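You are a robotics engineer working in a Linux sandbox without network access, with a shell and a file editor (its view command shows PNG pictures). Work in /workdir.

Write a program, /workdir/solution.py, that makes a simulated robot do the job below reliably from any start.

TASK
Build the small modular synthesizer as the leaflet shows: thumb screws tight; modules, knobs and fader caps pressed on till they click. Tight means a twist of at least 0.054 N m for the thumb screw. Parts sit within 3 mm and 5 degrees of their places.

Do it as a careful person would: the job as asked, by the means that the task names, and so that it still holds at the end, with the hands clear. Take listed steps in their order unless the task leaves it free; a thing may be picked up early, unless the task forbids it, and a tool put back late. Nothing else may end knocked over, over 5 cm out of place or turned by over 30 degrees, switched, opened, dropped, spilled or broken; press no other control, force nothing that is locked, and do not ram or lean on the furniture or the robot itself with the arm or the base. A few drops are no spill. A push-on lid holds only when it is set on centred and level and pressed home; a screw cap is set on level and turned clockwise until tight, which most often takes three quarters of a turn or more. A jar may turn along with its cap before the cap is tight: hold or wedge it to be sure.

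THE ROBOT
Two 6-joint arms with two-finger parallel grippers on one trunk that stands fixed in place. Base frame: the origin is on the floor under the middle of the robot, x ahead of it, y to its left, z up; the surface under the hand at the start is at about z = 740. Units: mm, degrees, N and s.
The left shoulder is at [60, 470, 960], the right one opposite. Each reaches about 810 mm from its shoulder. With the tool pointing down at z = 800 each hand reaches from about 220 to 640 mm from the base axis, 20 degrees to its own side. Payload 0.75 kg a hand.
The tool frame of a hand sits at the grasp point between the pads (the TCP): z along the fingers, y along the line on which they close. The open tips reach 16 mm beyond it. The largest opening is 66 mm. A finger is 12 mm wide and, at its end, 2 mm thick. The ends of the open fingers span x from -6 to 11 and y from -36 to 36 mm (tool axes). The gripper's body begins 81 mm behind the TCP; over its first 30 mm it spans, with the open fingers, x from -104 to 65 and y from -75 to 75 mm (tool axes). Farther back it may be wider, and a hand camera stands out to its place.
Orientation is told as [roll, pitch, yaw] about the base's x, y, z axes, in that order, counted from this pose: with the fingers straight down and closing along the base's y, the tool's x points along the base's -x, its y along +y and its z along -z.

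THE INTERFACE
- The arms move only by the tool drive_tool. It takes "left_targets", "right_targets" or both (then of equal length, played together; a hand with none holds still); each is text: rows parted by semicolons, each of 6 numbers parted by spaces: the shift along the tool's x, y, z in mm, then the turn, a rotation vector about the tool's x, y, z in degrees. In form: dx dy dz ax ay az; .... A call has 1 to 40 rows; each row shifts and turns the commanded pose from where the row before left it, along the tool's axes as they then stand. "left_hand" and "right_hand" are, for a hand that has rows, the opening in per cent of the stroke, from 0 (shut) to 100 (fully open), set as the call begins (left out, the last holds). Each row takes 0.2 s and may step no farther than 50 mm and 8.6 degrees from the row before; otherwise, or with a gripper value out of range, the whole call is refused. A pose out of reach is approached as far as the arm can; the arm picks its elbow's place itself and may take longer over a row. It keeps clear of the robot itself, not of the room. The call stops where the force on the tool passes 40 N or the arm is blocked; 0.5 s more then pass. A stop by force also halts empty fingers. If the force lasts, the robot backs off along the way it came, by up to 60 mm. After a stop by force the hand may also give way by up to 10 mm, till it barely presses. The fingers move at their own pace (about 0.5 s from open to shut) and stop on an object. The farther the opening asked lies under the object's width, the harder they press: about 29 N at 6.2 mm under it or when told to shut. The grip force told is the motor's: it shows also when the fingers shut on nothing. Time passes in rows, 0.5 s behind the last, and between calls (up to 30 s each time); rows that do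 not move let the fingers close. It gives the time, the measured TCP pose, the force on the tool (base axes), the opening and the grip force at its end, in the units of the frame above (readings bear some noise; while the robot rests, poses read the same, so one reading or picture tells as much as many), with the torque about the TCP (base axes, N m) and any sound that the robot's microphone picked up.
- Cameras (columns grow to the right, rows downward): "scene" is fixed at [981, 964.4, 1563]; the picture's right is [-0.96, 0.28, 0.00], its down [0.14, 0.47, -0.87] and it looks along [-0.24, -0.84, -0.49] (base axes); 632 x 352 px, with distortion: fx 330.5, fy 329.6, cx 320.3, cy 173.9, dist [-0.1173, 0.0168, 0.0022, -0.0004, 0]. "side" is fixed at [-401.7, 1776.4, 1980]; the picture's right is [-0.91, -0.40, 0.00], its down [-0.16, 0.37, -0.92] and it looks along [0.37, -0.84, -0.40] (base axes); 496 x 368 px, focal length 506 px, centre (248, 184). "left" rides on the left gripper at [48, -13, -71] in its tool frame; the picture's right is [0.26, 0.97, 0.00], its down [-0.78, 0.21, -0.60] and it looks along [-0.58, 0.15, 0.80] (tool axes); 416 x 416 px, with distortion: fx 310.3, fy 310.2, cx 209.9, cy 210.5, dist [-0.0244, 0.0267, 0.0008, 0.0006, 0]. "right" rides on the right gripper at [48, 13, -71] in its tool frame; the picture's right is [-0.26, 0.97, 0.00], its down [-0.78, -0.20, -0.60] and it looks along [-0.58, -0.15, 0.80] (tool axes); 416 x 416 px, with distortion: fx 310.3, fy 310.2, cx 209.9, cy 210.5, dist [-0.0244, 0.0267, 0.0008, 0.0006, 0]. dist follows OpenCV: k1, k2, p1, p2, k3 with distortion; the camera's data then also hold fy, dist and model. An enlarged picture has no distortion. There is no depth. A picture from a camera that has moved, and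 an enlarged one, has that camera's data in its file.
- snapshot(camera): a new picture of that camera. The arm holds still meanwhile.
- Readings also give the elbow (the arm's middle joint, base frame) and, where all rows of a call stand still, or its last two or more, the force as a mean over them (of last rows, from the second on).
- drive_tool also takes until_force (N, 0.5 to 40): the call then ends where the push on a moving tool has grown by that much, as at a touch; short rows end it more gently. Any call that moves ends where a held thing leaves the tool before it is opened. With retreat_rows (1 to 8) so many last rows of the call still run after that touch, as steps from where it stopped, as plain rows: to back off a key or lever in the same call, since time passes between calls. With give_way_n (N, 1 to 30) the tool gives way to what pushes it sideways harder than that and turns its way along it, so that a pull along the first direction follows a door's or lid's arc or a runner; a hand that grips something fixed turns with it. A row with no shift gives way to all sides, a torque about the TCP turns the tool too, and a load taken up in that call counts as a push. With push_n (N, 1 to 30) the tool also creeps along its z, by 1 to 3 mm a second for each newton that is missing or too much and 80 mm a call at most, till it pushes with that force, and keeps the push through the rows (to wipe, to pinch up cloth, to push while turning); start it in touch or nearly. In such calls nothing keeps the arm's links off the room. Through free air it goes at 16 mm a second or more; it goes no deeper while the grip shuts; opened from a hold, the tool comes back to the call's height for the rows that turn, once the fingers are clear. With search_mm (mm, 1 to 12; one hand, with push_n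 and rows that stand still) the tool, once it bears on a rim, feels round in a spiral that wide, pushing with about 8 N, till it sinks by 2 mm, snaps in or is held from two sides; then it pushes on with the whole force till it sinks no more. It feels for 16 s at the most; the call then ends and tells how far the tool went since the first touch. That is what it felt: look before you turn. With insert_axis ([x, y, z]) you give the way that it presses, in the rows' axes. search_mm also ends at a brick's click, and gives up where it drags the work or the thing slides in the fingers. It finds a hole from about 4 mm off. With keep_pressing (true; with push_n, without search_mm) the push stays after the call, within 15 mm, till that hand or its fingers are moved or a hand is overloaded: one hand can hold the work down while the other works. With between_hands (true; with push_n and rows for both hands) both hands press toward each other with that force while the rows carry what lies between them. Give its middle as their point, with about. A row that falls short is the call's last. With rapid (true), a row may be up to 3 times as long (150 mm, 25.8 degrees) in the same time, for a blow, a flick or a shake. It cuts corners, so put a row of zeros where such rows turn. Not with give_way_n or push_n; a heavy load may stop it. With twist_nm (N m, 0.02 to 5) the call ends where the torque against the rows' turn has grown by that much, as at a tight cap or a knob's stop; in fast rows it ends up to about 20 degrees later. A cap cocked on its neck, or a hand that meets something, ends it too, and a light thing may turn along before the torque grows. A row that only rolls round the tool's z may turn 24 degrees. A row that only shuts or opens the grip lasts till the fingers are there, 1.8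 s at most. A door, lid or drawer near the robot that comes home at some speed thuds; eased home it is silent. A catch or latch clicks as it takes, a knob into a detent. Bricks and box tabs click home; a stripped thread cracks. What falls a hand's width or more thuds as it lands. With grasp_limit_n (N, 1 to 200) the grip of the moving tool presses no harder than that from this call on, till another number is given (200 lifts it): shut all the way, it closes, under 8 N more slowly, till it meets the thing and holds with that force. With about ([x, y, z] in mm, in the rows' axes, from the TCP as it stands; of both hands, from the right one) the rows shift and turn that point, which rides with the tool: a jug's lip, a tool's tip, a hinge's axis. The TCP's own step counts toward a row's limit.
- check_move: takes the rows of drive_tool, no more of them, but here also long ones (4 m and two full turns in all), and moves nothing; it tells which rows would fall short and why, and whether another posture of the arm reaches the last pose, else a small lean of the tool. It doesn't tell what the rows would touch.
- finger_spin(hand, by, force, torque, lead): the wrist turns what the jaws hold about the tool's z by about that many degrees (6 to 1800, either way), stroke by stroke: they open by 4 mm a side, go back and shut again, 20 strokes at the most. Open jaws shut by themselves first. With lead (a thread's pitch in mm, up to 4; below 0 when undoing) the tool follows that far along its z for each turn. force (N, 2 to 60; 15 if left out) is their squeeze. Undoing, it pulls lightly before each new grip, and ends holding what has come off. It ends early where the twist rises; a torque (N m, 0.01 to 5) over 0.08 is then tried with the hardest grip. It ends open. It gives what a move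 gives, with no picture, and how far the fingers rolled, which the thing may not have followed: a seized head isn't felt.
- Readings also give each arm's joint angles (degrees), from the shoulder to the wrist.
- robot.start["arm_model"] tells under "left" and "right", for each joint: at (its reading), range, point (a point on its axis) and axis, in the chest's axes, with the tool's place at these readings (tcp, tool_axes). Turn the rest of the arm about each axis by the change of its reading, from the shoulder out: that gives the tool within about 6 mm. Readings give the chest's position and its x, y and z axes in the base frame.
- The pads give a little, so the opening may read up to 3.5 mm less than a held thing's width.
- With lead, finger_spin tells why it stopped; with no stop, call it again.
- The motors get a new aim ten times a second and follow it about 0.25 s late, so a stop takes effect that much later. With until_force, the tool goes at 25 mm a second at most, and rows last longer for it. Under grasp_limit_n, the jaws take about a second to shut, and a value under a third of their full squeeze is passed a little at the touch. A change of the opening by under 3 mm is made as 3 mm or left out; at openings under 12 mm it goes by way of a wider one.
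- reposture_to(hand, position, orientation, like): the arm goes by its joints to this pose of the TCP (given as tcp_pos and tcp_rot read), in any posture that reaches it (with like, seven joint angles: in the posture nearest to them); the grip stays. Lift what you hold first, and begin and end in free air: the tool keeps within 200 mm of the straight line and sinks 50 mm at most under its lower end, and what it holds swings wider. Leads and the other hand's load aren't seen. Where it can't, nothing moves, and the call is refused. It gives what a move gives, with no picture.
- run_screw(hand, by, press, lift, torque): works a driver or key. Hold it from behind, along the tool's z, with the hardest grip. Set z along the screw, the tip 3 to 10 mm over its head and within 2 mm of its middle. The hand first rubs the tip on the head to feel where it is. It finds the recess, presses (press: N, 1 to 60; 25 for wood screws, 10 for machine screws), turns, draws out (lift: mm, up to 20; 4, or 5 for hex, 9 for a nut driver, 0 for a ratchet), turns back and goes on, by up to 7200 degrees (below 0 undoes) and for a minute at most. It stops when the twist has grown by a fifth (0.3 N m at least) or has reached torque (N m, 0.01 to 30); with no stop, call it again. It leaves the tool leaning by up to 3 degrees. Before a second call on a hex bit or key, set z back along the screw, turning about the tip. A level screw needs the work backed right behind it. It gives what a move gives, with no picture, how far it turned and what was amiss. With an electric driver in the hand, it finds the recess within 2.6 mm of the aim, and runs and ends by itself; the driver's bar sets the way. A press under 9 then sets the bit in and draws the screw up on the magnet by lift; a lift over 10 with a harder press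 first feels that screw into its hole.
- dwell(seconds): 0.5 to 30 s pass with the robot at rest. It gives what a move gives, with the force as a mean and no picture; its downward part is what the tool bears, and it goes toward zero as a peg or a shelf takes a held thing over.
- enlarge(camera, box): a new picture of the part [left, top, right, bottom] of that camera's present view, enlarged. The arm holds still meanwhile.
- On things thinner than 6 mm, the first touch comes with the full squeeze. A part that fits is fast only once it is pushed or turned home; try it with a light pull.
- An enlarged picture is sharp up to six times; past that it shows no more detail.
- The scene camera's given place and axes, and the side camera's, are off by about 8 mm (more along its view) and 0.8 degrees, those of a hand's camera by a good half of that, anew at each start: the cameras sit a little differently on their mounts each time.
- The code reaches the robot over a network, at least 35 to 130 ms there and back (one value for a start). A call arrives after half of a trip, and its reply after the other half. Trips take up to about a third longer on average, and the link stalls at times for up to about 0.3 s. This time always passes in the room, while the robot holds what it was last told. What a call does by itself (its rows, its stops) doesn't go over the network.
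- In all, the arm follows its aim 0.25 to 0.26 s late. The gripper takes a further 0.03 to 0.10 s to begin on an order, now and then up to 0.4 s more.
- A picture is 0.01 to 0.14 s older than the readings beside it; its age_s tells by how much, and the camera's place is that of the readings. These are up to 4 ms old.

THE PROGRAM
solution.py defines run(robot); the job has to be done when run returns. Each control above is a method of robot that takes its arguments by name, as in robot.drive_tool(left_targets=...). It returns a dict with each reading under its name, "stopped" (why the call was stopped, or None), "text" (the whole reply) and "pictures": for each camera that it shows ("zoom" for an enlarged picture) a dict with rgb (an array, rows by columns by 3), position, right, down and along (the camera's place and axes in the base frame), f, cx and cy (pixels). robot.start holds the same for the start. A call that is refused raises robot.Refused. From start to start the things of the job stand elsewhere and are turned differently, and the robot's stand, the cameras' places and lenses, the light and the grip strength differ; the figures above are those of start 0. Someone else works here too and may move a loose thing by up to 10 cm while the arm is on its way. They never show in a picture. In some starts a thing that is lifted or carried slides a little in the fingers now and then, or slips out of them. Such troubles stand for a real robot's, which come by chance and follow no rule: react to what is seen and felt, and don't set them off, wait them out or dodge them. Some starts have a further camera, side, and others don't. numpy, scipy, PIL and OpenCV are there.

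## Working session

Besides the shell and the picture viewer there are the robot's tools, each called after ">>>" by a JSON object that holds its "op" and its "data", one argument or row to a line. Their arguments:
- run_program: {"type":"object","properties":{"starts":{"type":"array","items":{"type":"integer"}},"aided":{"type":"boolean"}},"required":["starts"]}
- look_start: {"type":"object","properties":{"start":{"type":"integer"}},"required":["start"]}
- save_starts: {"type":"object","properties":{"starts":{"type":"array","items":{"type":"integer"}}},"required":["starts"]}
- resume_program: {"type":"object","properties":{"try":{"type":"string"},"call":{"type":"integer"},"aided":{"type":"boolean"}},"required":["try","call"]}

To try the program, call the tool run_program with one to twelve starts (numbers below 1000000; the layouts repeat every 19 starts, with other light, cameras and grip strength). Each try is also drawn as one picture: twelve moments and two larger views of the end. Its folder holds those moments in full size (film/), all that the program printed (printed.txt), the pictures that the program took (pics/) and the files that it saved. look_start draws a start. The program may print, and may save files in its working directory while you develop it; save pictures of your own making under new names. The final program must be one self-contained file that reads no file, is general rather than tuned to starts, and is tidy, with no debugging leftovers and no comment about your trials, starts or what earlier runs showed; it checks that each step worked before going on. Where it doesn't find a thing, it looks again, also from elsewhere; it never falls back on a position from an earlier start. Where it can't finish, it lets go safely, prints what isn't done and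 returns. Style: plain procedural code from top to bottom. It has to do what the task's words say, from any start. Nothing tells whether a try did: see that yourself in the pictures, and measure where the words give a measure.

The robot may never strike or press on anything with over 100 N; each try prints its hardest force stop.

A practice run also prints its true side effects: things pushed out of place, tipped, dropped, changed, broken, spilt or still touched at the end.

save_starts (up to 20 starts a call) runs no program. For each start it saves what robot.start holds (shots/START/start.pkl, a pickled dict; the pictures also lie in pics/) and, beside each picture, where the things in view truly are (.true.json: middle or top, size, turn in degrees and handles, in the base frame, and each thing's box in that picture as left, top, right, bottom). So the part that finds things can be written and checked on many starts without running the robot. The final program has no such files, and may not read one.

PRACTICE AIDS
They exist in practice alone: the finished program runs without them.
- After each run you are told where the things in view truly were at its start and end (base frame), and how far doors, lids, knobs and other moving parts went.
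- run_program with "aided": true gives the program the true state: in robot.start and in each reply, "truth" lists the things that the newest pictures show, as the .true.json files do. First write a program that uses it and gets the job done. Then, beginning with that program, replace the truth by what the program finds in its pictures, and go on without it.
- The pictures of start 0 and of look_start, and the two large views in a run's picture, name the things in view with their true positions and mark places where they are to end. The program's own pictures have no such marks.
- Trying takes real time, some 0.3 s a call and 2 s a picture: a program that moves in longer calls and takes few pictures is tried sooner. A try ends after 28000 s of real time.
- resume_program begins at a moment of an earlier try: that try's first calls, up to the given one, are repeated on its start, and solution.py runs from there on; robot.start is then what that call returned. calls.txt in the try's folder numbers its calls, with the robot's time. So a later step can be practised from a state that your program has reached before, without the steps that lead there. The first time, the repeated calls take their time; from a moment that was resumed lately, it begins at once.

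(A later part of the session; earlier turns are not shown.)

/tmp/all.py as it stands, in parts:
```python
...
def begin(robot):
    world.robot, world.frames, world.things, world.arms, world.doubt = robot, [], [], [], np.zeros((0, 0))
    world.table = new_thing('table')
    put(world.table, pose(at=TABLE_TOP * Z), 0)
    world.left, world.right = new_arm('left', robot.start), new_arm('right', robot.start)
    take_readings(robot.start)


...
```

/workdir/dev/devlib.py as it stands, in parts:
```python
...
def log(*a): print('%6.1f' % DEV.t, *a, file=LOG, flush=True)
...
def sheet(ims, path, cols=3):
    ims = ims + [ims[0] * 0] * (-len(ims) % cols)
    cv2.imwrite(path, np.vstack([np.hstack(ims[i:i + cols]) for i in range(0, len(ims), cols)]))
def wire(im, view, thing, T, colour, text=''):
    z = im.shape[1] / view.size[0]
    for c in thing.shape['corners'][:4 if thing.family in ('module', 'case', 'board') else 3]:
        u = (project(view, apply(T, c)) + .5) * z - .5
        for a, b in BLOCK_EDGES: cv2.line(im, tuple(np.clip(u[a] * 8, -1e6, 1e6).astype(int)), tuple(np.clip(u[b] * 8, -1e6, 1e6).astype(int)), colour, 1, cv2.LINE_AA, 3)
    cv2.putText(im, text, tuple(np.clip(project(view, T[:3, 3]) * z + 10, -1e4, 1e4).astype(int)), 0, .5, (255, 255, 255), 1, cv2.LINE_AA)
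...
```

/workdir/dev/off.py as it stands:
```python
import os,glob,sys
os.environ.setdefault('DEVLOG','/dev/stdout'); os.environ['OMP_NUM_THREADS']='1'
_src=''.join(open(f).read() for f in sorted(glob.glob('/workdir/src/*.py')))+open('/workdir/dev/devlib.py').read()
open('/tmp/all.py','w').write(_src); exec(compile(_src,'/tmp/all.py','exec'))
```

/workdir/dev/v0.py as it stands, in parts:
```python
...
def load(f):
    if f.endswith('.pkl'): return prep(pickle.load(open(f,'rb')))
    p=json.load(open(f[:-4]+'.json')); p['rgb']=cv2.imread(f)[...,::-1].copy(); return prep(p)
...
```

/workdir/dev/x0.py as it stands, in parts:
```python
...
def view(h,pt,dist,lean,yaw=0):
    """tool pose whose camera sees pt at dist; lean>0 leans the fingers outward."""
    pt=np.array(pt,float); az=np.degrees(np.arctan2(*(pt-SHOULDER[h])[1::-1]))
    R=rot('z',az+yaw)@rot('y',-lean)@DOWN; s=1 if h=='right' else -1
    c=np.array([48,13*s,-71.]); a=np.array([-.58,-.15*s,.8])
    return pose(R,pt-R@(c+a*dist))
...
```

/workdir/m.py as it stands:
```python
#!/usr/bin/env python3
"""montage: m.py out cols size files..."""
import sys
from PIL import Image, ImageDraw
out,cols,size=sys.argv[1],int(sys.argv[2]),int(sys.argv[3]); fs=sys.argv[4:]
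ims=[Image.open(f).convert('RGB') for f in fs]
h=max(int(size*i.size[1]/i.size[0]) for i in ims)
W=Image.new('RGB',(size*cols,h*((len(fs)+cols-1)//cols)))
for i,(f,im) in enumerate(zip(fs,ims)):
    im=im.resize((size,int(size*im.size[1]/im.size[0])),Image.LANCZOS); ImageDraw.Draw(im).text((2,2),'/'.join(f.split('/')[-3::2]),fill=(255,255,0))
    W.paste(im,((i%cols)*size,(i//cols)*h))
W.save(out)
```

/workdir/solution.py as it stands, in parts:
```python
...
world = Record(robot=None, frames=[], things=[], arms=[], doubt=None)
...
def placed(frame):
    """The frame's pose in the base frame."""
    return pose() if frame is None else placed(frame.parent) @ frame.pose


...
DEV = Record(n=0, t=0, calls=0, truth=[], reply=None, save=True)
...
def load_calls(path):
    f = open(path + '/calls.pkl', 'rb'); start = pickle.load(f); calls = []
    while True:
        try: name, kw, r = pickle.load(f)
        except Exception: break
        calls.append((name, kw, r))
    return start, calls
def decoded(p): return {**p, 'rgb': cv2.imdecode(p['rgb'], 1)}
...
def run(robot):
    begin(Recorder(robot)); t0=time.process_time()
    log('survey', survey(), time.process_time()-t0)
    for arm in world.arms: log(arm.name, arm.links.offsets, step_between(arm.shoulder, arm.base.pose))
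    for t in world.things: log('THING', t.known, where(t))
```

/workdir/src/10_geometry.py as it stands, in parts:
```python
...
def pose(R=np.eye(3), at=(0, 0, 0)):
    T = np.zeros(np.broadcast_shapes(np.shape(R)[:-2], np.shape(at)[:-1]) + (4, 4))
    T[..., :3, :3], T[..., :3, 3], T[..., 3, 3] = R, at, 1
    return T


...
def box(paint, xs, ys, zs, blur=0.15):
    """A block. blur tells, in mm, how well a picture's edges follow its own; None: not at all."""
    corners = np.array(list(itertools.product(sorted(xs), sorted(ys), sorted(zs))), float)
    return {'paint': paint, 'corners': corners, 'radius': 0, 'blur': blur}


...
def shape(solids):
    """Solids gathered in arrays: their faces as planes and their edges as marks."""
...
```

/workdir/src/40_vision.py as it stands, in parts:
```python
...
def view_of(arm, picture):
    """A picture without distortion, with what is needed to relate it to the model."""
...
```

```bash
cd /workdir && grep -v '   \. ' runs/012_start36/log.txt | sed 's/finger_-*1:[0-9.]* *//g' | cut -c1-190 | head -60; grep -E 'THING|survey| left| right' runs/012_start36/log.txt | grep -v finger
```

```text
  12.2 view 1 fingers 
  14.0 fits case s0.77 a1.22 [429. -35. 740.] tilt 0 hz 128 hx -96
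  15.9 view 3 joints case:0.97
  18.6 view 4 joints case:0.85
  21.2 view 5 joints case:0.91
  23.2 view 6 joints case:0.84
  25.0 view 7 joints case:0.95
  27.4 view 8 look case:0.95
  29.3 view 9 look case:0.96
  31.3 view 10 look case:0.67
  34.8 view 11 look 
  38.3 view 12 look case:0.80
  38.3 fits red module s0.69 a0.97 [318. 277. 779.] tilt 1 hz 3 hx 15 | s0.46 a0.83 [319. 277. 777.] tilt 30 hz -170 hx 15
  42.8 view 14 look red_module:0.46
  46.1 view 15 look case:0.93 red_module:0.83
  46.1 fits blue module s0.76 a0.82 [446. 313. 781.] tilt 1 hz 59 hx 14 | s0.51 a0.67 [447. 309. 767.] tilt 23 hz 102 hx 14
  50.3 view 17 look blue_module:0.82
  53.5 view 18 look case:0.89 blue_module:0.79
  53.5 fits yellow module s0.89 a0.84 [508. 329. 781.] tilt 1 hz 10 hx 15 | s0.50 a0.70 [509. 325. 767.] tilt 21 hz 103 hx 14
  59.2 view 20 look case:0.54 red_module:0.77
  63.3 view 21 look red_module:0.72
  63.3 fits green module s0.80 a0.88 [251. 260. 779.] tilt 1 hz -89 hx 15 | s0.27 a0.61 [247. 257. 769.] tilt 26 hz 95 hx 14
  68.4 view 23 look red_module:0.76 blue_module:0.81 yellow_module:0.86 green_module:0.92
  71.8 view 24 look case:0.86 red_module:0.75 blue_module:0.83 yellow_module:0.67 green_module:0.87
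  71.8 fits white module s0.91 a0.82 [385. 296. 779.] tilt 0 hz -22 hx 15 | s0.35 a0.61 [384. 292. 762.] tilt 31 hz 13 hx 17
  75.7 view 26 look yellow_module:0.81
  78.1 view 27 look yellow_module:0.97
  78.1 fits holder s0.27 a0.34 [710. 311. 740.] tilt 0 hz 98 hx 89 | s0.12 a-0.03 [806. 279. 740.] tilt 0 hz 37 hx 165
  81.2 view 29 look case:0.58 red_module:0.67 blue_module:0.58 yellow_module:0.78 green_module:0.81 white_module:0.66
  83.8 view 30 look blue_module:0.85 yellow_module:0.78 white_module:0.83
  86.8 view 31 look case:0.82 red_module:0.72 blue_module:0.84 yellow_module:0.80 green_module:0.73 white_module:0.83
  89.7 view 32 look case:0.94 red_module:0.68 blue_module:0.89 yellow_module:0.71 green_module:0.74 white_module:0.71
  92.4 view 33 look red_module:0.69 blue_module:0.88 yellow_module:0.75 green_module:0.70 white_module:0.88
  96.3 view 34 look case:0.81 red_module:0.66 blue_module:0.74 yellow_module:0.83 green_module:0.78 white_module:0.79
  96.3 fits holder s0.08 a-0.00 [120. 477. 740.] tilt 0 hz -121 hx 77 | s0.11 a-0.70 [400. 398. 740.] tilt 0 hz -43 hx 106
  98.8 view 36 look red_module:0.69 blue_module:0.78 yellow_module:0.82 white_module:0.79
 102.2 view 37 look case:0.86 red_module:0.72 blue_module:0.81 yellow_module:0.80 green_module:0.73 white_module:0.82
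 104.7 view 38 look red_module:0.85 blue_module:0.89 yellow_module:0.82 green_module:0.81 white_module:0.87
 107.5 view 39 look case:0.79 blue_module:0.80 yellow_module:0.73 white_module:0.81
 112.1 view 40 look case:0.72 red_module:0.70 blue_module:0.76 yellow_module:0.81 green_module:0.75 white_module:0.82
 115.2 view 41 look case:0.98 red_module:0.88 blue_module:0.78 yellow_module:0.81 white_module:0.78
 119.5 view 42 look red_module:0.67 blue_module:0.82 yellow_module:0.81 green_module:0.73 white_module:0.80
 134.6 view 43 fingers red_module:0.67 blue_module:0.82 yellow_module:0.81 green_module:0.73 white_module:0.80
 136.0 view 44 joints case:0.97
 138.6 view 45 joints case:0.87
 141.3 view 46 joints case:0.96 blue_module:0.75 white_module:0.67
 143.4 view 47 joints case:0.89 blue_module:1.00
 145.4 view 48 joints case:0.96
 147.7 view 49 look case:0.82
 150.3 view 50 look case:0.97
 153.6 view 51 look case:0.85
 153.6 fits board s0.77 a1.05 [ 369. -307.  740.] tilt 0 hz 14 hx -0
 158.9 view 53 look case:0.90 board:0.92
 162.0 view 54 look board:0.91
 162.0 fits cheek s0.68 a0.53 [ 558. -290.  750.] tilt 89 hz 173 hx 133
 165.7 view 56 look case:0.91 board:0.81 cheek:0.77
 168.8 view 57 look case:0.72 board:0.77 cheek:1.00
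 168.8 fits cheek s0.79 a0.46 [ 425. -309.  774.] tilt 2 hz 75 hx -0 | s0.51 a0.43 [ 425. -310.  776.] tilt 177 hz -115 hx -180
 173.6 view 59 look 
 176.6 view 60 look 
 668.4 survey True 144.835807535
 668.4 left [ 0.42  0.21 -0.54 -0.98  3.33  0.4 ] [-0.25 -0.35  6.66 -0.06  0.12  0.  ]
 668.4 right [ 1.5  -0.03  0.47 -5.59 -1.73  0.33] [-16.72   2.88  -1.52  -0.01  -0.37  -0.  ]
 668.4 THING True table [  0.   0. 740.] yaw 0.0 tilt 0.0
 668.4 THING True case [409.2 -13.3 740.1] yaw -97.4 tilt 0.0
 668.4 THING True leaflet [819.   -9.4 740. ] yaw -116.5 tilt 0.0
 668.4 THING True red module [318.8 277.2 777. ] yaw 14.8 tilt 0.3
 668.4 THING True blue module [446.9 311.2 777.4] yaw 14.9 tilt 0.4
 668.4 THING True yellow module [508.7 327.7 777.4] yaw 14.9 tilt 0.6
 668.4 THING True green module [251.7 259.4 776.7] yaw 15.3 tilt 0.8
 668.4 THING True white module [385.2 294.9 777.2] yaw 15.0 tilt 0.1
 668.4 THING False holder [-0.  0.  0.] yaw 0.0 tilt 0.0
 668.4 THING True board [ 367.6 -307.5  739.9] yaw -0.2 tilt 0.0
 668.4 THING True cheek [ 558.2 -289.   748. ] yaw -165.3 tilt 89.8
 668.4 THING True cheek [ 425.6 -307.8  772.1] yaw -0.2 tilt 0.3
 668.4 THING True red knob [ 647.1 -273.5  738.8] yaw -177.0 tilt 169.0
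 668.4 THING True red knob [ 240.4 -419.   746.5] yaw -8.4 tilt 1.7
 668.4 THING True blue knob [ 307.9 -232.4  757. ] yaw -6.7 tilt 0.3
 668.4 THING True blue knob [ 645.7 -369.2  740.2] yaw 15.0 tilt 92.4
 668.4 THING True yellow knob [ 647.7 -349.1  747.6] yaw -110.9 tilt 91.5
 668.4 THING True white knob [ 646.8 -489.8  747.3] yaw -167.3 tilt 106.4
 668.4 THING True cap [ 416.4 -423.8  747.9] yaw -95.2 tilt 178.1
 668.4 THING True cap [ 307.6 -282.4  756.6] yaw -89.5 tilt 176.9
 668.4 THING True screw [ 392.9 -241.4  755.8] yaw -26.6 tilt 87.7
 668.4 THING True screw [ 384.4 -382.7  755.2] yaw 102.6 tilt 87.8
 668.4 THING True screw [ 747.3 -268.8  740.4] yaw 89.5 tilt 77.5
 668.4 THING True screw [ 337.  -219.4  755.5] yaw 114.8 tilt 87.0
 668.4 THING False screw [0. 0. 0.] yaw 0.0 tilt 0.0
```

```bash
cd /workdir && grep -n -A14 'view 27 ' runs/012_start36/log.txt | cut -c1-170 | head -8;  grep '   \. l' runs/012_start36/log.txt | awk '$1>71 && $1<125' | cut -c1-150; grep -E 'fits' runs/012_start36/log.txt | awk '$1>170' | cut -c1-150 | head -50
```

```text
55:  78.1 view 27 look yellow_module:0.97
56-  78.1 fits holder s0.27 a0.34 [710. 311. 740.] tilt 0 hz 98 hx 89 | s0.12 a-0.03 [806. 279. 740.] tilt 0 hz 37 hx 165
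57-  81.2    . l 9 [ 325.8  328.2 1034.5] lag [-0.07 -1.35  0.27  0.93  0.4  -0.01] F [ 8. -2.  2.] w 66.0 0.0
58-  81.2 view 29 look case:0.58 red_module:0.67 blue_module:0.58 yellow_module:0.78 green_module:0.81 white_module:0.66
59-  83.8    . l 7 [ 560.7  335.5 1023.4] lag [ 0.21 -0.12 -1.05 -0.14 -0.61 -0.6 ] F [-13.   1.  -4.] w 66.0 0.0
60-  83.8 view 30 look finger_1:0.85 blue_module:0.85 yellow_module:0.78 white_module:0.83
61-  86.8    . l 9 [ 327.   126.4 1032. ] lag [-0.29 -1.01 -0.32 -0.57  0.38 -0.02] F [11. -8.  2.] w 66.0 0.0
62-  86.8 view 31 look case:0.82 red_module:0.72 blue_module:0.84 yellow_module:0.80 green_module:0.73 white_module:0.83
  71.8    . l 11 [382.4 378.6 933.6] lag [ 0.03 -0.24  0.53 -0.37  0.07 -0.17] F [1. 0. 3.] w 66.0 0.0
  75.7    . l 9 [ 587.8  238.7 1007.6] lag [-0.11 -1.01  0.57  1.01 -0.62 -0.36] F [-14.   5.  -4.] w 66.0 0.1
  78.1    . l 7 [ 639.4  441.  1004.8] lag [-0.22 -0.44  0.6  -1.08  0.74  0.43] F [0. 0. 3.] w 66.0 0.1
  81.2    . l 9 [ 325.8  328.2 1034.5] lag [-0.07 -1.35  0.27  0.93  0.4  -0.01] F [ 8. -2.  2.] w 66.0 0.0
  83.8    . l 7 [ 560.7  335.5 1023.4] lag [ 0.21 -0.12 -1.05 -0.14 -0.61 -0.6 ] F [-13.   1.  -4.] w 66.0 0.0
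  86.8    . l 9 [ 327.   126.4 1032. ] lag [-0.29 -1.01 -0.32 -0.57  0.38 -0.02] F [11. -8.  2.] w 66.0 0.0
  89.7    . l 8 [ 516.9   69.2 1025.3] lag [-0.09 -0.27 -0.23  0.09 -0.52 -0.1 ] F [-14.  11.  -5.] w 66.0 0.2
  92.4    . l 8 [ 318.4  275.5 1022.9] lag [-0.27 -0.39  0.16  0.45  0.02 -0.17] F [ 7. -6.  3.] w 66.0 0.0
  96.3    . l 14 [ 385.9  531.5 1014.1] lag [ 0.25  0.46 -0.39  0.29 -0.13 -0.58] F [2. 3. 3.] w 66.0 0.3
  98.8    . l 6 [ 424.1  473.9 1029.7] lag [ 0.1  -0.19 -0.75  0.52 -0.01  0.49] F [-7. -1. -4.] w 66.0 0.0
 102.2    . l 11 [383.1 139.7 996.2] lag [-0.02 -0.17 -0.58 -0.41 -0.04 -0.67] F [-9.  9. -4.] w 66.0 0.2
 104.7    . l 6 [435.7 268.1 996.9] lag [-0.06 -0.11 -0.58 -0.37  0.52  0.06] F [-12.   4.  -3.] w 66.0 0.1
 107.5    . l 8 [567.3 465.1 997.5] lag [ 0.16 -1.71  0.29 -0.3  -0.05  0.51] F [12.  4. -0.] w 66.0 0.1
 112.1    . l 17 [ 188.9  122.8 1002.6] lag [ 0.48 -1.1  -0.05 -1.02  0.21  1.28] F [ 4. -9.  2.] w 66.0 0.0
 115.2    . l 9 [ 457.3   28.4 1012.8] lag [-0.04 -0.25 -1.01  0.1   0.56 -0.72] F [-10.  11.  -5.] w 66.0 0.1
 119.5    . l 15 [ 537.5  535.8 1001.5] lag [-0.05 -0.85 -0.96  0.22  0.09  0.03] F [ 4.  2. -2.] w 66.0 0.0
 124.8    . l 20 [327.1 416.5 960. ] lag [ 0.37 -0.46 -0.2   0.39  0.56  0.73] F [ 8. -1.  2.] w 66.0 0.1
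 176.6 fits red knob s0.21 a1.03 [ 647. -279.  747.] tilt 171 hz -133 hx 180 | s0.23 a0.93 [ 663. -277.  744.] tilt 107 hz -47 hx 129
 188.1 fits red knob s0.36 a1.01 [ 647. -273.  739.] tilt 171 hz -61 hx -177 | s0.20 a0.94 [ 648. -281.  753.] tilt 87 hz 88 hx 90
 194.4 fits red knob s0.28 a0.96 [ 647. -345.  746.] tilt 172 hz -168 hx -180 | s0.33 a0.90 [ 646. -348.  743.] tilt 100 hz 0 hx 155
 202.2 fits red knob s0.21 a0.94 [ 665. -276.  745.] tilt 99 hz -86 hx 107 | s0.16 a0.94 [ 665. -277.  744.] tilt 177 hz -46 hx 180
 213.8 fits red knob s0.35 a0.43 [614. -70. 749.] tilt 14 hz -156 hx -2
 219.7 fits red knob s0.26 a0.13 [623. -65. 750.] tilt 2 hz -167 hx -2 | s0.26 a0.10 [617. -99. 752.] tilt 94 hz 99 hx -59
 231.7 fits red knob s0.80 a0.88 [ 240. -419.  747.] tilt 2 hz -3 hx -8
 238.5 fits blue knob s0.52 a0.88 [ 645. -344.  751.] tilt 86 hz 8 hx -14 | s0.35 a0.85 [ 646. -370.  743.] tilt 174 hz -5 hx -176
 242.1 fits blue knob s0.19 a0.76 [ 645. -350.  747.] tilt 175 hz 26 hx -179 | s0.35 a0.62 [ 644. -350.  750.] tilt 95 hz -176 hx -4
 248.6 fits blue knob s0.30 a0.88 [ 664. -275.  745.] tilt 80 hz 92 hx 82 | s0.17 a0.95 [ 665. -276.  744.] tilt 177 hz -54 hx -180
 255.6 fits blue knob s0.35 a0.43 [611. -91. 748.] tilt 9 hz -24 hx -2 | s0.40 a0.15 [614. -83. 750.] tilt 89 hz -109 hx -174
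 260.9 fits blue knob s0.30 a0.12 [657. 133. 752.] tilt 88 hz -100 hx -110 | s0.35 a0.04 [666. 105. 746.] tilt 78 hz 179 hx 179
 269.5 fits blue knob s0.37 a-0.40 [ 383. -256.  762.] tilt 88 hz 179 hx 166
 275.9 fits blue knob s0.06 a-0.06 [ 408. -330.  757.] tilt 89 hz 49 hx 42 | s0.30 a-0.32 [ 382. -320.  754.] tilt 85 hz -179 hx 176
 284.2 fits blue knob s0.67 a0.87 [ 308. -232.  757.] tilt 2 hz 57 hx -7
 291.7 fits blue knob s0.47 a0.78 [ 644. -350.  757.] tilt 86 hz 7 hx 10 | s0.24 a0.87 [ 647. -349.  745.] tilt 177 hz -19 hx -180
 295.7 fits blue knob s0.42 a0.75 [ 646. -372.  744.] tilt 95 hz -179 hx -1 | s0.25 a0.73 [ 645. -376.  744.] tilt 177 hz 87 hx 177
 300.4 fits blue knob s0.49 a0.71 [ 646. -373.  742.] tilt 92 hz -179 hx 17 | s0.27 a0.87 [ 647. -348.  743.] tilt 175 hz -72 hx 175
 307.1 fits yellow knob s0.49 a0.87 [ 645. -348.  750.] tilt 85 hz 2 hx 0 | s0.19 a0.87 [ 646. -350.  747.] tilt 173 hz -60 hx -180
 311.2 fits yellow knob s0.44 a0.78 [ 646. -354.  748.] tilt 90 hz 3 hx -91 | s0.39 a0.74 [ 647. -356.  742.] tilt 174 hz 30 hx -179
 316.9 fits white knob s0.44 a0.82 [ 646. -291.  749.] tilt 97 hz 3 hx -169 | s0.19 a0.92 [ 667. -279.  746.] tilt 161 hz -85 hx -179
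 320.2 fits white knob s0.13 a0.93 [ 668. -277.  744.] tilt 177 hz -27 hx -180 | s0.33 a0.74 [ 646. -290.  748.] tilt 98 hz 4 hx -166
 326.6 fits white knob s0.20 a0.95 [ 665. -276.  745.] tilt 103 hz -85 hx 97 | s0.16 a0.95 [ 665. -277.  744.] tilt 178 hz -41 hx -180
 332.1 fits white knob s0.43 a0.10 [667. 104. 749.] tilt 171 hz 159 hx -180 | s0.37 a0.11 [672. 106. 748.] tilt 79 hz -13 hx -15
 339.0 fits white knob s0.10 a-1.21 [ 637. -212.  749.] tilt 7 hz 127 hx 0
 345.1 fits white knob s0.44 a-0.43 [ 382. -256.  761.] tilt 86 hz 180 hx -146
 351.5 fits white knob s0.27 a-0.09 [ 396. -307.  757.] tilt 93 hz 180 hx -20 | s0.41 a-0.26 [ 385. -314.  760.] tilt 21 hz -9 hx 2
 372.1 fits white knob s0.37 a0.08 [648. -93. 749.] tilt 172 hz -158 hx 179 | s0.36 a0.06 [632. -87. 747.] tilt 91 hz 43 hx -137
 377.7 fits white knob s0.24 a-0.50 [617. -44. 750.] tilt 9 hz 167 hx 0
 388.1 fits white knob s0.40 a1.07 [ 647. -490.  748.] tilt 102 hz 5 hx -171 | s0.23 a1.08 [ 646. -491.  747.] tilt 171 hz -148 hx 179
 390.7 fits white knob s0.42 a1.05 [ 647. -490.  747.] tilt 106 hz -0 hx -167 | s0.26 a0.91 [ 648. -504.  741.] tilt 170 hz 18 hx -180
 398.5 fits cap s0.91 a0.73 [ 416. -424.  748.] tilt 176 hz -108 hx -94 | s0.75 a0.76 [ 417. -423.  747.] tilt 83 hz -5 hx 85
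 406.5 fits cap s0.69 a0.91 [ 307. -283.  757.] tilt 92 hz -179 hx -89 | s0.68 a0.88 [ 308. -282.  756.] tilt 177 hz -20 hx -92
 409.9 fits cap s0.64 a0.77 [ 308. -283.  756.] tilt 177 hz -17 hx -91 | s0.59 a0.75 [ 307. -282.  755.] tilt 95 hz 180 hx -90
 418.2 fits screw s0.20 a-0.01 [ 666. -301.  738.] tilt 169 hz -33 hx -180 | s0.15 a-0.14 [ 668. -300.  747.] tilt 111 hz 49 hx -134
 424.0 fits screw s0.21 a0.36 [ 665. -305.  745.] tilt 94 hz 71 hx -139 | s0.11 a0.34 [ 664. -308.  746.] tilt 171 hz -67 hx -180
 431.1 fits screw s0.08 a0.34 [ 754. -225.  743.] tilt 170 hz -120 hx 179 | s0.08 a0.34 [ 760. -224.  746.] tilt 97 hz -10 hx 166
 438.3 fits screw s0.19 a-0.15 [642. 123. 747.] tilt 85 hz 64 hx 39
 445.3 fits screw s0.13 a0.19 [ 668. -273.  742.] tilt 91 hz -30 hx -139 | s0.08 a0.15 [ 668. -225.  747.] tilt 94 hz 33 hx -147
 451.7 fits screw s0.83 a0.23 [ 393. -242.  756.] tilt 87 hz 42 hx 22 | s0.55 a0.16 [ 393. -244.  754.] tilt 171 hz -35 hx -179
 456.1 fits screw s0.79 a0.19 [ 393. -242.  755.] tilt 90 hz 43 hx -49
 463.0 fits screw s0.10 a-0.08 [ 664. -305.  744.] tilt 176 hz 8 hx -179 | s0.21 a-0.11 [ 664. -305.  748.] tilt 83 hz 58 hx 57
 469.4 fits screw s0.10 a0.35 [ 664. -307.  748.] tilt 173 hz -114 hx 180 | s0.13 a0.33 [ 648. -327.  741.] tilt 163 hz -155 hx 179
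 476.6 fits screw s0.09 a0.34 [ 759. -224.  741.] tilt 160 hz 78 hx 178 | s0.08 a0.32 [ 757. -227.  747.] tilt 90 hz -1 hx 148
 483.1 fits screw s0.09 a-0.64 [637. 123. 746.] tilt 95 hz 71 hx -110
 490.4 fits screw s0.42 a0.09 [ 664. -267.  748.] tilt 109 hz 90 hx -91 | s0.09 a0.03 [ 661. -267.  743.] tilt 179 hz -168 hx 180
 497.3 fits screw s0.83 a0.19 [ 390. -308.  755.] tilt 88 hz -47 hx 5 | s0.84 a0.14 [ 388. -308.  757.] tilt 10 hz 57 hx 1
 501.9 fits screw s0.79 a0.10 [ 390. -308.  755.] tilt 89 hz -47 hx 26
 507.0 fits screw s0.87 a0.21 [ 384. -383.  755.] tilt 88 hz 150 hx 103 | s0.55 a0.21 [ 386. -382.  751.] tilt 173 hz 12 hx 180
 513.6 fits screw s0.19 a-0.50 [ 677. -295.  741.] tilt 103 hz 16 hx -164
```

View /workdir/runs/012_start36/film.png

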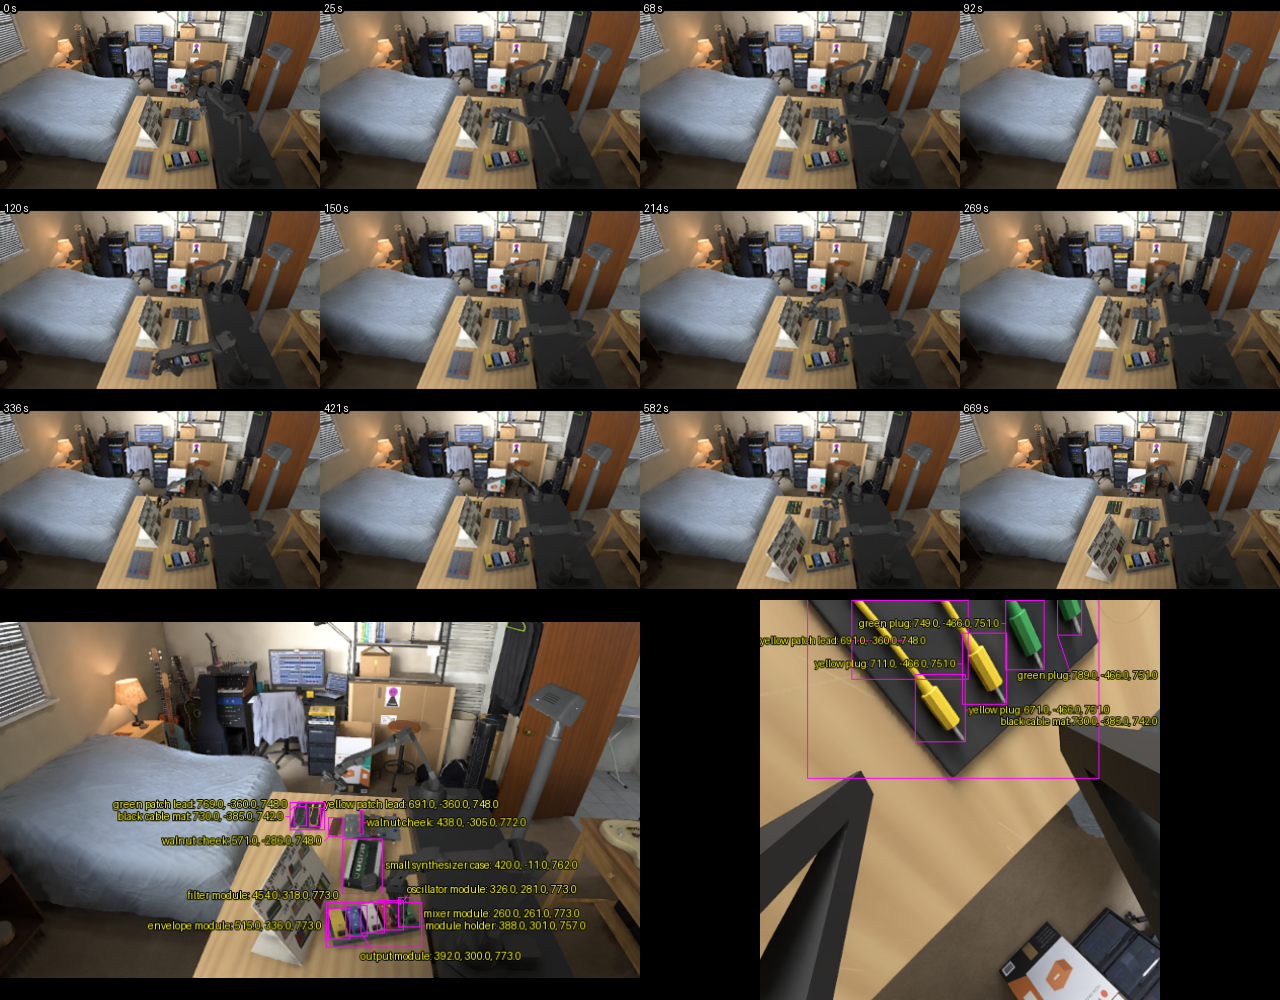

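```bash
cd /workdir && cat > dev/ff.py <<'EOF'
"""ff.py run pattern: list fit pictures whose log line matches"""
import sys,re
n=0
for l in open(sys.argv[1]+'/log.txt'):
    w=l.split()
    if len(w)>2 and w[1]=='view': n=int(w[2])
    elif len(w)>1 and w[1]=='fits':
        n+=1
        if re.search(sys.argv[2],l): print('%s/f%03d.jpg'%(sys.argv[1],n)); print(n,l[:170].rstrip(),file=sys.stderr)
EOF
python3 m.py v/a.png 6 260 runs/012_start*/v00[89].jpg; python3 m.py v/b.png 3 620 $(for s in 21 26 36; do python3 dev/ff.py runs/012_start$s 'fits cap s0.[5-9]'; done) $(python3 dev/ff.py runs/012_start26 'fits (screw|blue knob) s0.[6-9]' | head -7)
```

```text
145  376.9 fits cap s0.76 a0.84 [ 313. -389.  750.] tilt 91 hz -7 hx 83 | s0.52 a0.48 [ 313. -389.  747.] tilt 169 hz -65 hx -100
147  380.9 fits cap s0.82 a0.89 [ 313. -390.  750.] tilt 91 hz -8 hx 82 | s0.43 a0.46 [ 313. -389.  747.] tilt 169 hz -68 hx -100
150  388.0 fits cap s0.63 a0.93 [ 390. -250.  758.] tilt 95 hz -180 hx -90 | s0.58 a0.81 [ 389. -250.  756.] tilt 173 hz -70 hx -91
152  391.0 fits cap s0.62 a0.92 [ 390. -250.  758.] tilt 95 hz -180 hx -90 | s0.60 a0.89 [ 390. -250.  757.] tilt 177 hz 37 hx -92
84  215.7 fits cap s0.88 a1.39 [ 272. -252.  755.] tilt 89 hz 158 hx 180 | s0.71 a1.11 [ 272. -252.  755.] tilt 28 hz 157 hx 158
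87  222.4 fits cap s0.98 a1.22 [ 307. -234.  758.] tilt 1 hz -80 hx 90 | s0.68 a1.01 [ 307. -234.  757.] tilt 179 hz -74 hx -91
159  398.5 fits cap s0.91 a0.73 [ 416. -424.  748.] tilt 176 hz -108 hx -94 | s0.75 a0.76 [ 417. -423.  747.] tilt 83 hz -5 hx 85
162  406.5 fits cap s0.69 a0.91 [ 307. -283.  757.] tilt 92 hz -179 hx -89 | s0.68 a0.88 [ 308. -282.  756.] tilt 177 hz -20 hx -92
164  409.9 fits cap s0.64 a0.77 [ 308. -283.  756.] tilt 177 hz -17 hx -91 | s0.59 a0.75 [ 307. -282.  755.] tilt 95 hz 180 hx -90
72  187.4 fits blue knob s0.77 a1.04 [ 307. -184.  757.] tilt 1 hz 80 hx -2
90  229.2 fits screw s0.83 a0.19 [ 362. -296.  769.] tilt 2 hz 3 hx -1 | s0.30 a0.14 [ 363. -295.  767.] tilt 106 hz 115 hx -56
93  235.6 fits screw s0.82 a0.16 [ 362. -224.  769.] tilt 2 hz 0 hx -0 | s0.38 a0.11 [ 362. -221.  763.] tilt 174 hz 80 hx 180
96  242.5 fits screw s0.84 a0.17 [ 362. -260.  769.] tilt 1 hz 5 hx -1 | s0.32 a0.11 [ 362. -257.  763.] tilt 174 hz 62 hx -180
127  311.6 fits screw s0.84 a0.15 [ 392. -304.  757.] tilt 88 hz 83 hx 37 | s0.53 a0.11 [ 391. -306.  755.] tilt 176 hz 56 hx 180
129  314.7 fits screw s0.80 a0.13 [ 392. -304.  757.] tilt 86 hz 89 hx 29 | s0.51 a0.08 [ 389. -305.  757.] tilt 179 hz -36 hx 179
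```

View /workdir/v/a.png

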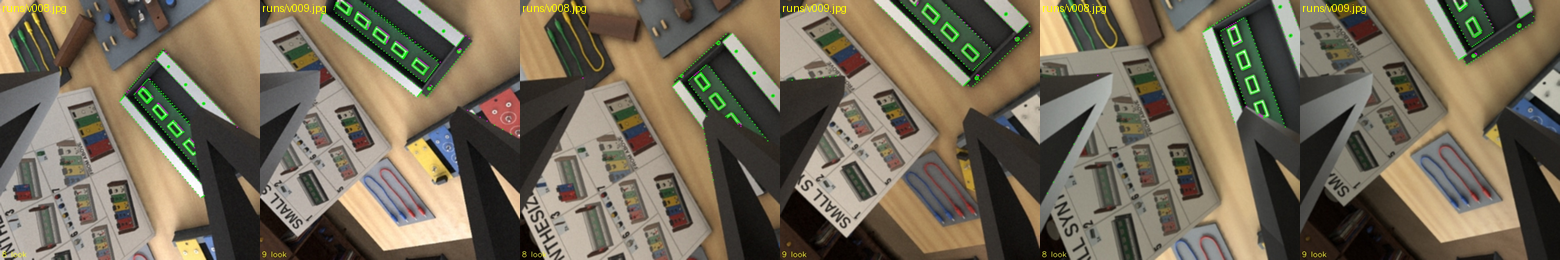

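View /workdir/v/b.png

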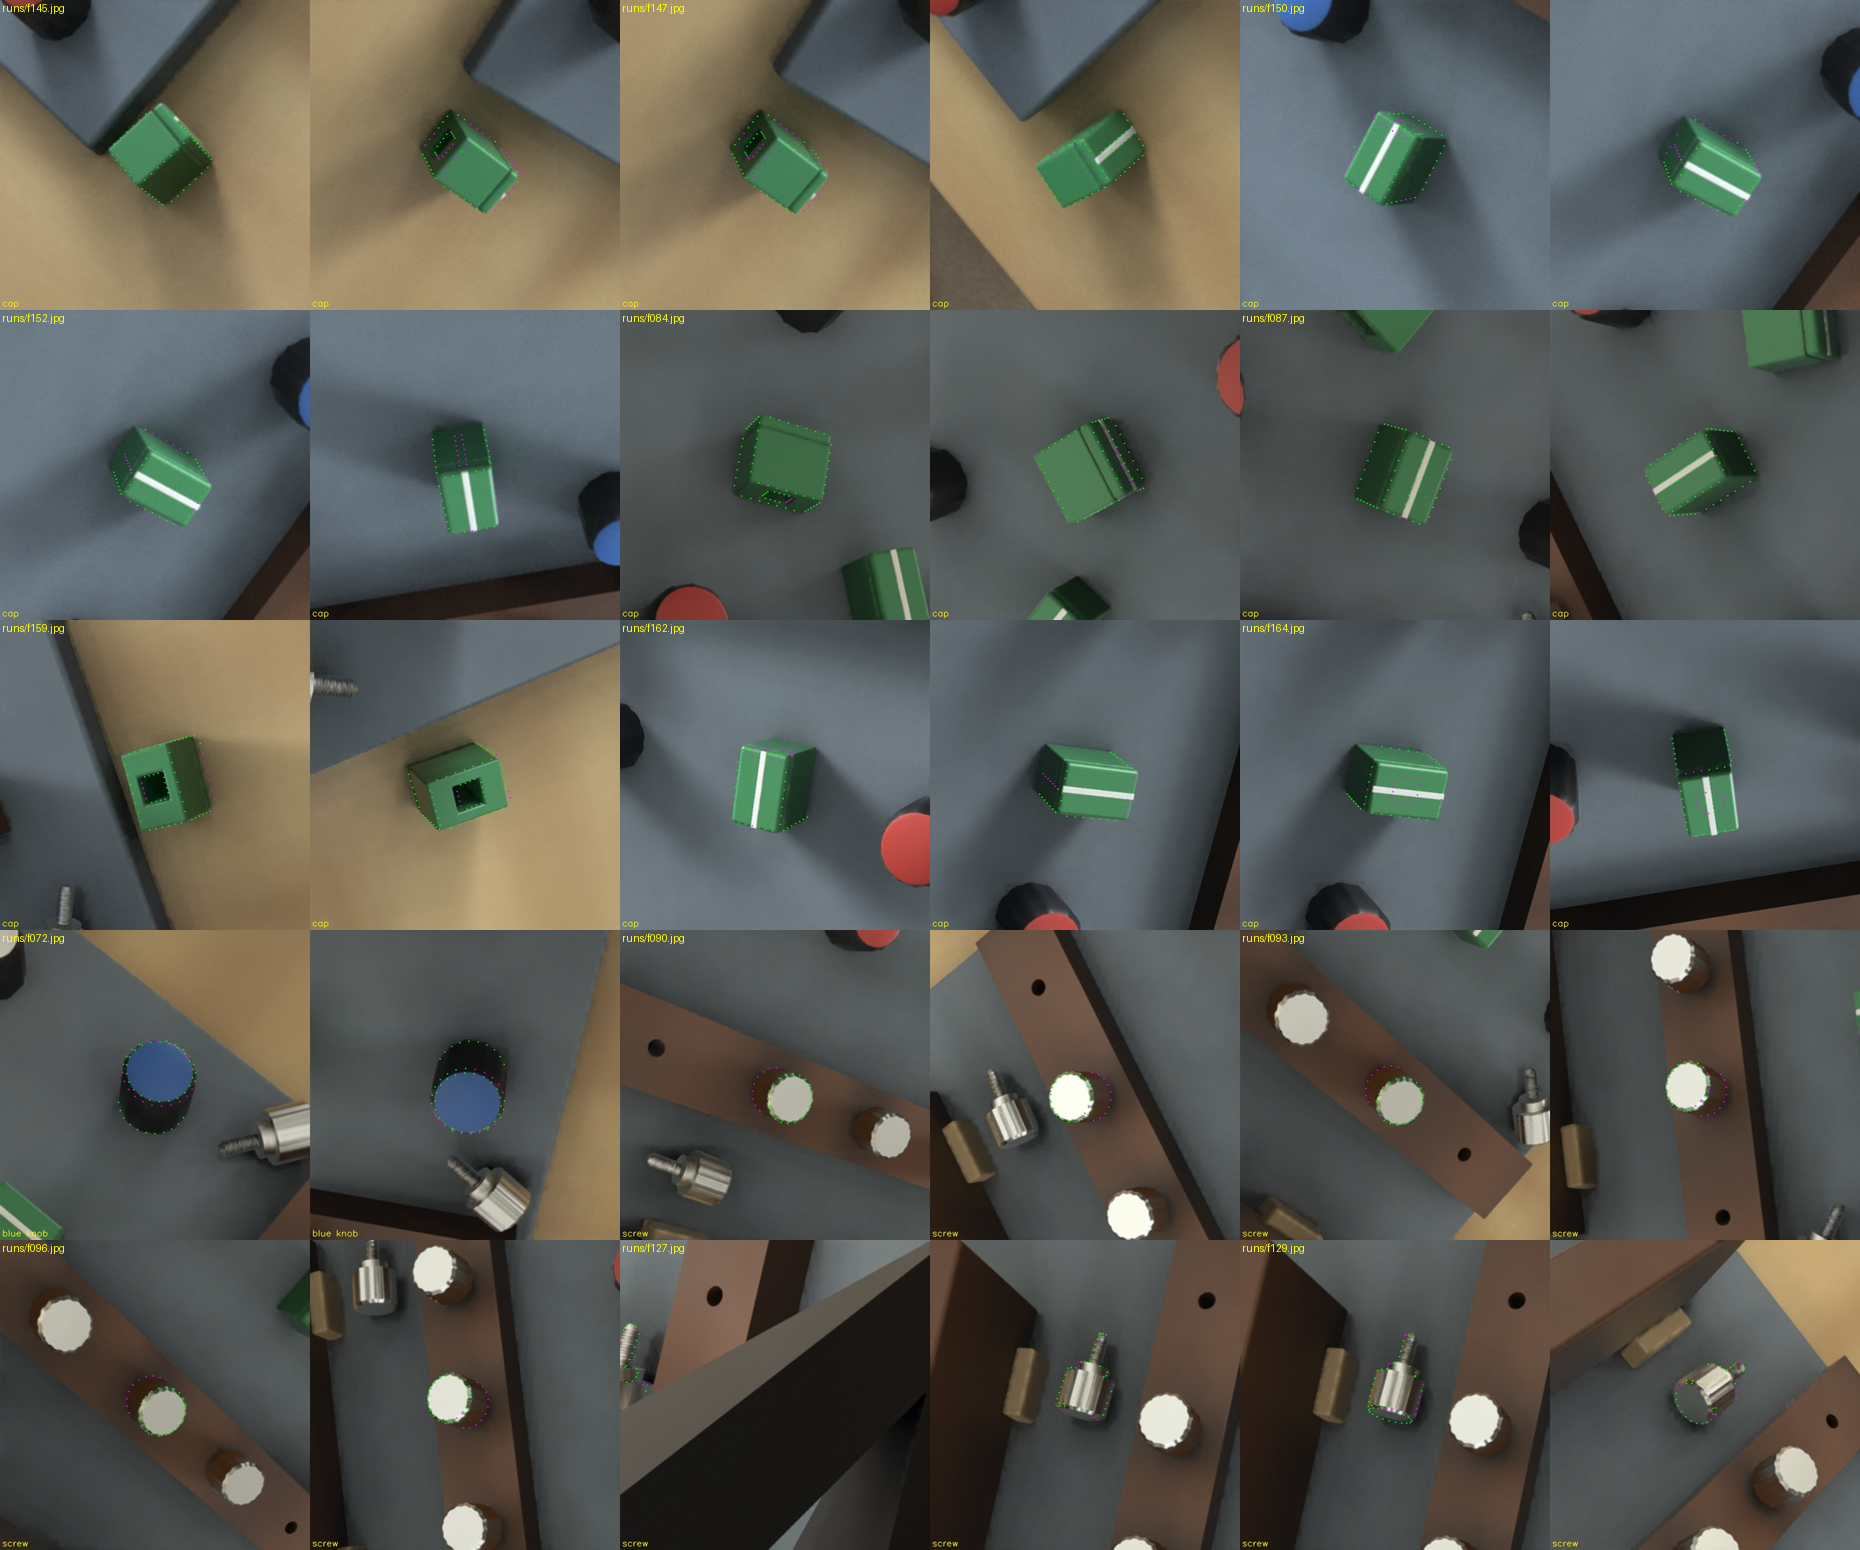

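```bash
cd /workdir
cat > dev/replay.py <<'EOF'
"""replays a recorded run with its own solution.py and dumps views to RUN/views.pkl"""
import os,sys,pickle
os.environ['DEVLOG']='/tmp/replay_log_%d.txt'%os.getpid(); os.environ['OMP_NUM_THREADS']='1'
RUN=os.path.abspath(sys.argv[1]); os.makedirs('/tmp/rp',exist_ok=True); os.chdir('/tmp/rp')
exec(open(RUN+'/solution.py').read())
class Replay:
    def __init__(s): s.start,s.calls=load_calls(RUN); s.i=0; s.Refused=Exception
    def __getattr__(s,name):
        def call(**kw):
            n,k,r=s.calls[s.i]; s.i+=1; assert n==name,(s.i,n,name)
            return {**r,'pictures':{c:decoded(p) for c,p in r['pictures'].items()}}
        return call
Recorder=lambda r:r; DEV.save=False; V={}; _lv=log_view
def log_view(view,text=''):
    _lv(view,text); V[DEV.n]=Record(frame=None,camera=view.camera,focal=view.focal,middle=view.middle,size=view.size,fingers=view.fingers,rgb=np.float16(view.rgb))
try: run(Replay())
except AssertionError as e: print('diverged',e)
pickle.dump((V,[(t.name,t.known,placed(t)) for t in world.things]),open('/workdir/dev/views_'+os.path.basename(RUN)+'.pkl','wb')); print(len(V))
EOF
(python3 dev/replay.py runs/012_start36 & (python3 dev/replay.py runs/012_start26; python3 dev/replay.py runs/012_start21); wait); grep -B3 -A3 'view 125 ' runs/012_start26/log.txt | cut -c1-250
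```

```text
112
195
186
 307.5 view 123 look board:1.00
 307.5 fits screw s0.31 a0.22 [ 232. -374.  750.] tilt 89 hz 76 hx 151 | s0.21 a0.18 [ 230. -380.  746.] tilt 174 hz 154 hx 175
 309.4    . r 10 [ 184.7 -343.4  850.8] lag [-62.48   9.24 -35.42  37.46  -3.72 -55.17] F [-1. -4.  2.] w 66.0 0.1 right hand out of reach, approached as far as the arm can: row 1 (row 1: the arm would meet the robot's body; short by 7.0 mm and 4.0 d
 309.4 view 125 look board:0.85
 311.6    . r 5 [ 343.9 -276.3  862.7] lag [-0.06  1.04 -1.02 -0.72  0.18 -0.3 ] F [-4. -7.  2.] w 66.0 0.0
 311.6 view 126 look board:0.90 cheek:0.89 screw:0.84
 311.6 fits screw s0.84 a0.15 [ 392. -304.  757.] tilt 88 hz 83 hx 37 | s0.53 a0.11 [ 391. -306.  755.] tilt 176 hz 56 hx 180
```

```bash
cd /workdir; grep -h 'out of reach\|Stopped\|stopped' runs/012*/log.txt | cut -c1-330 | head; grep -B6 'view 123 ' runs/012_start26/log.txt | cut -c1-120; python3 - <<'EOF'
import pickle
s=pickle.load(open('shots/2/start.pkl','rb')); print(s.keys()); print(s['text'][:600])
EOF
cat > /tmp/t3.py <<'EOF'
exec(open('/workdir/dev/off.py').read())
ims=[]
for s,c in((2,'scene'),(7,'scene'),(0,'side'),(2,'side')):
    p=pickle.load(open(f'shots/{s}/start.pkl','rb'))['pictures'][c]
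    begin(Record(start=pickle.load(open(f'shots/{s}/start.pkl','rb'))))
    v=view_of(world.left,p); v.camera=pose(np.c_[p['right'],p['down'],p['along']],p['position'])
    im=cv2.resize(np.uint8(np.clip(v.rgb*1.6,0,255))[...,::-1],(800,int(800*v.size[1]/v.size[0])))
    t=Record(family='x',shape=shape([box('black',(-200,150),(-620,620),(800,833)),box('black',(-160,-60),(-50,50),(833,1500))]))
    wire(im,v,t,pose(),(255,0,255)); ims.append(im[:445])
sheet(ims,'v/a.png',2)
EOF
python3 /tmp/t3.py
```

```text
(no output)
```

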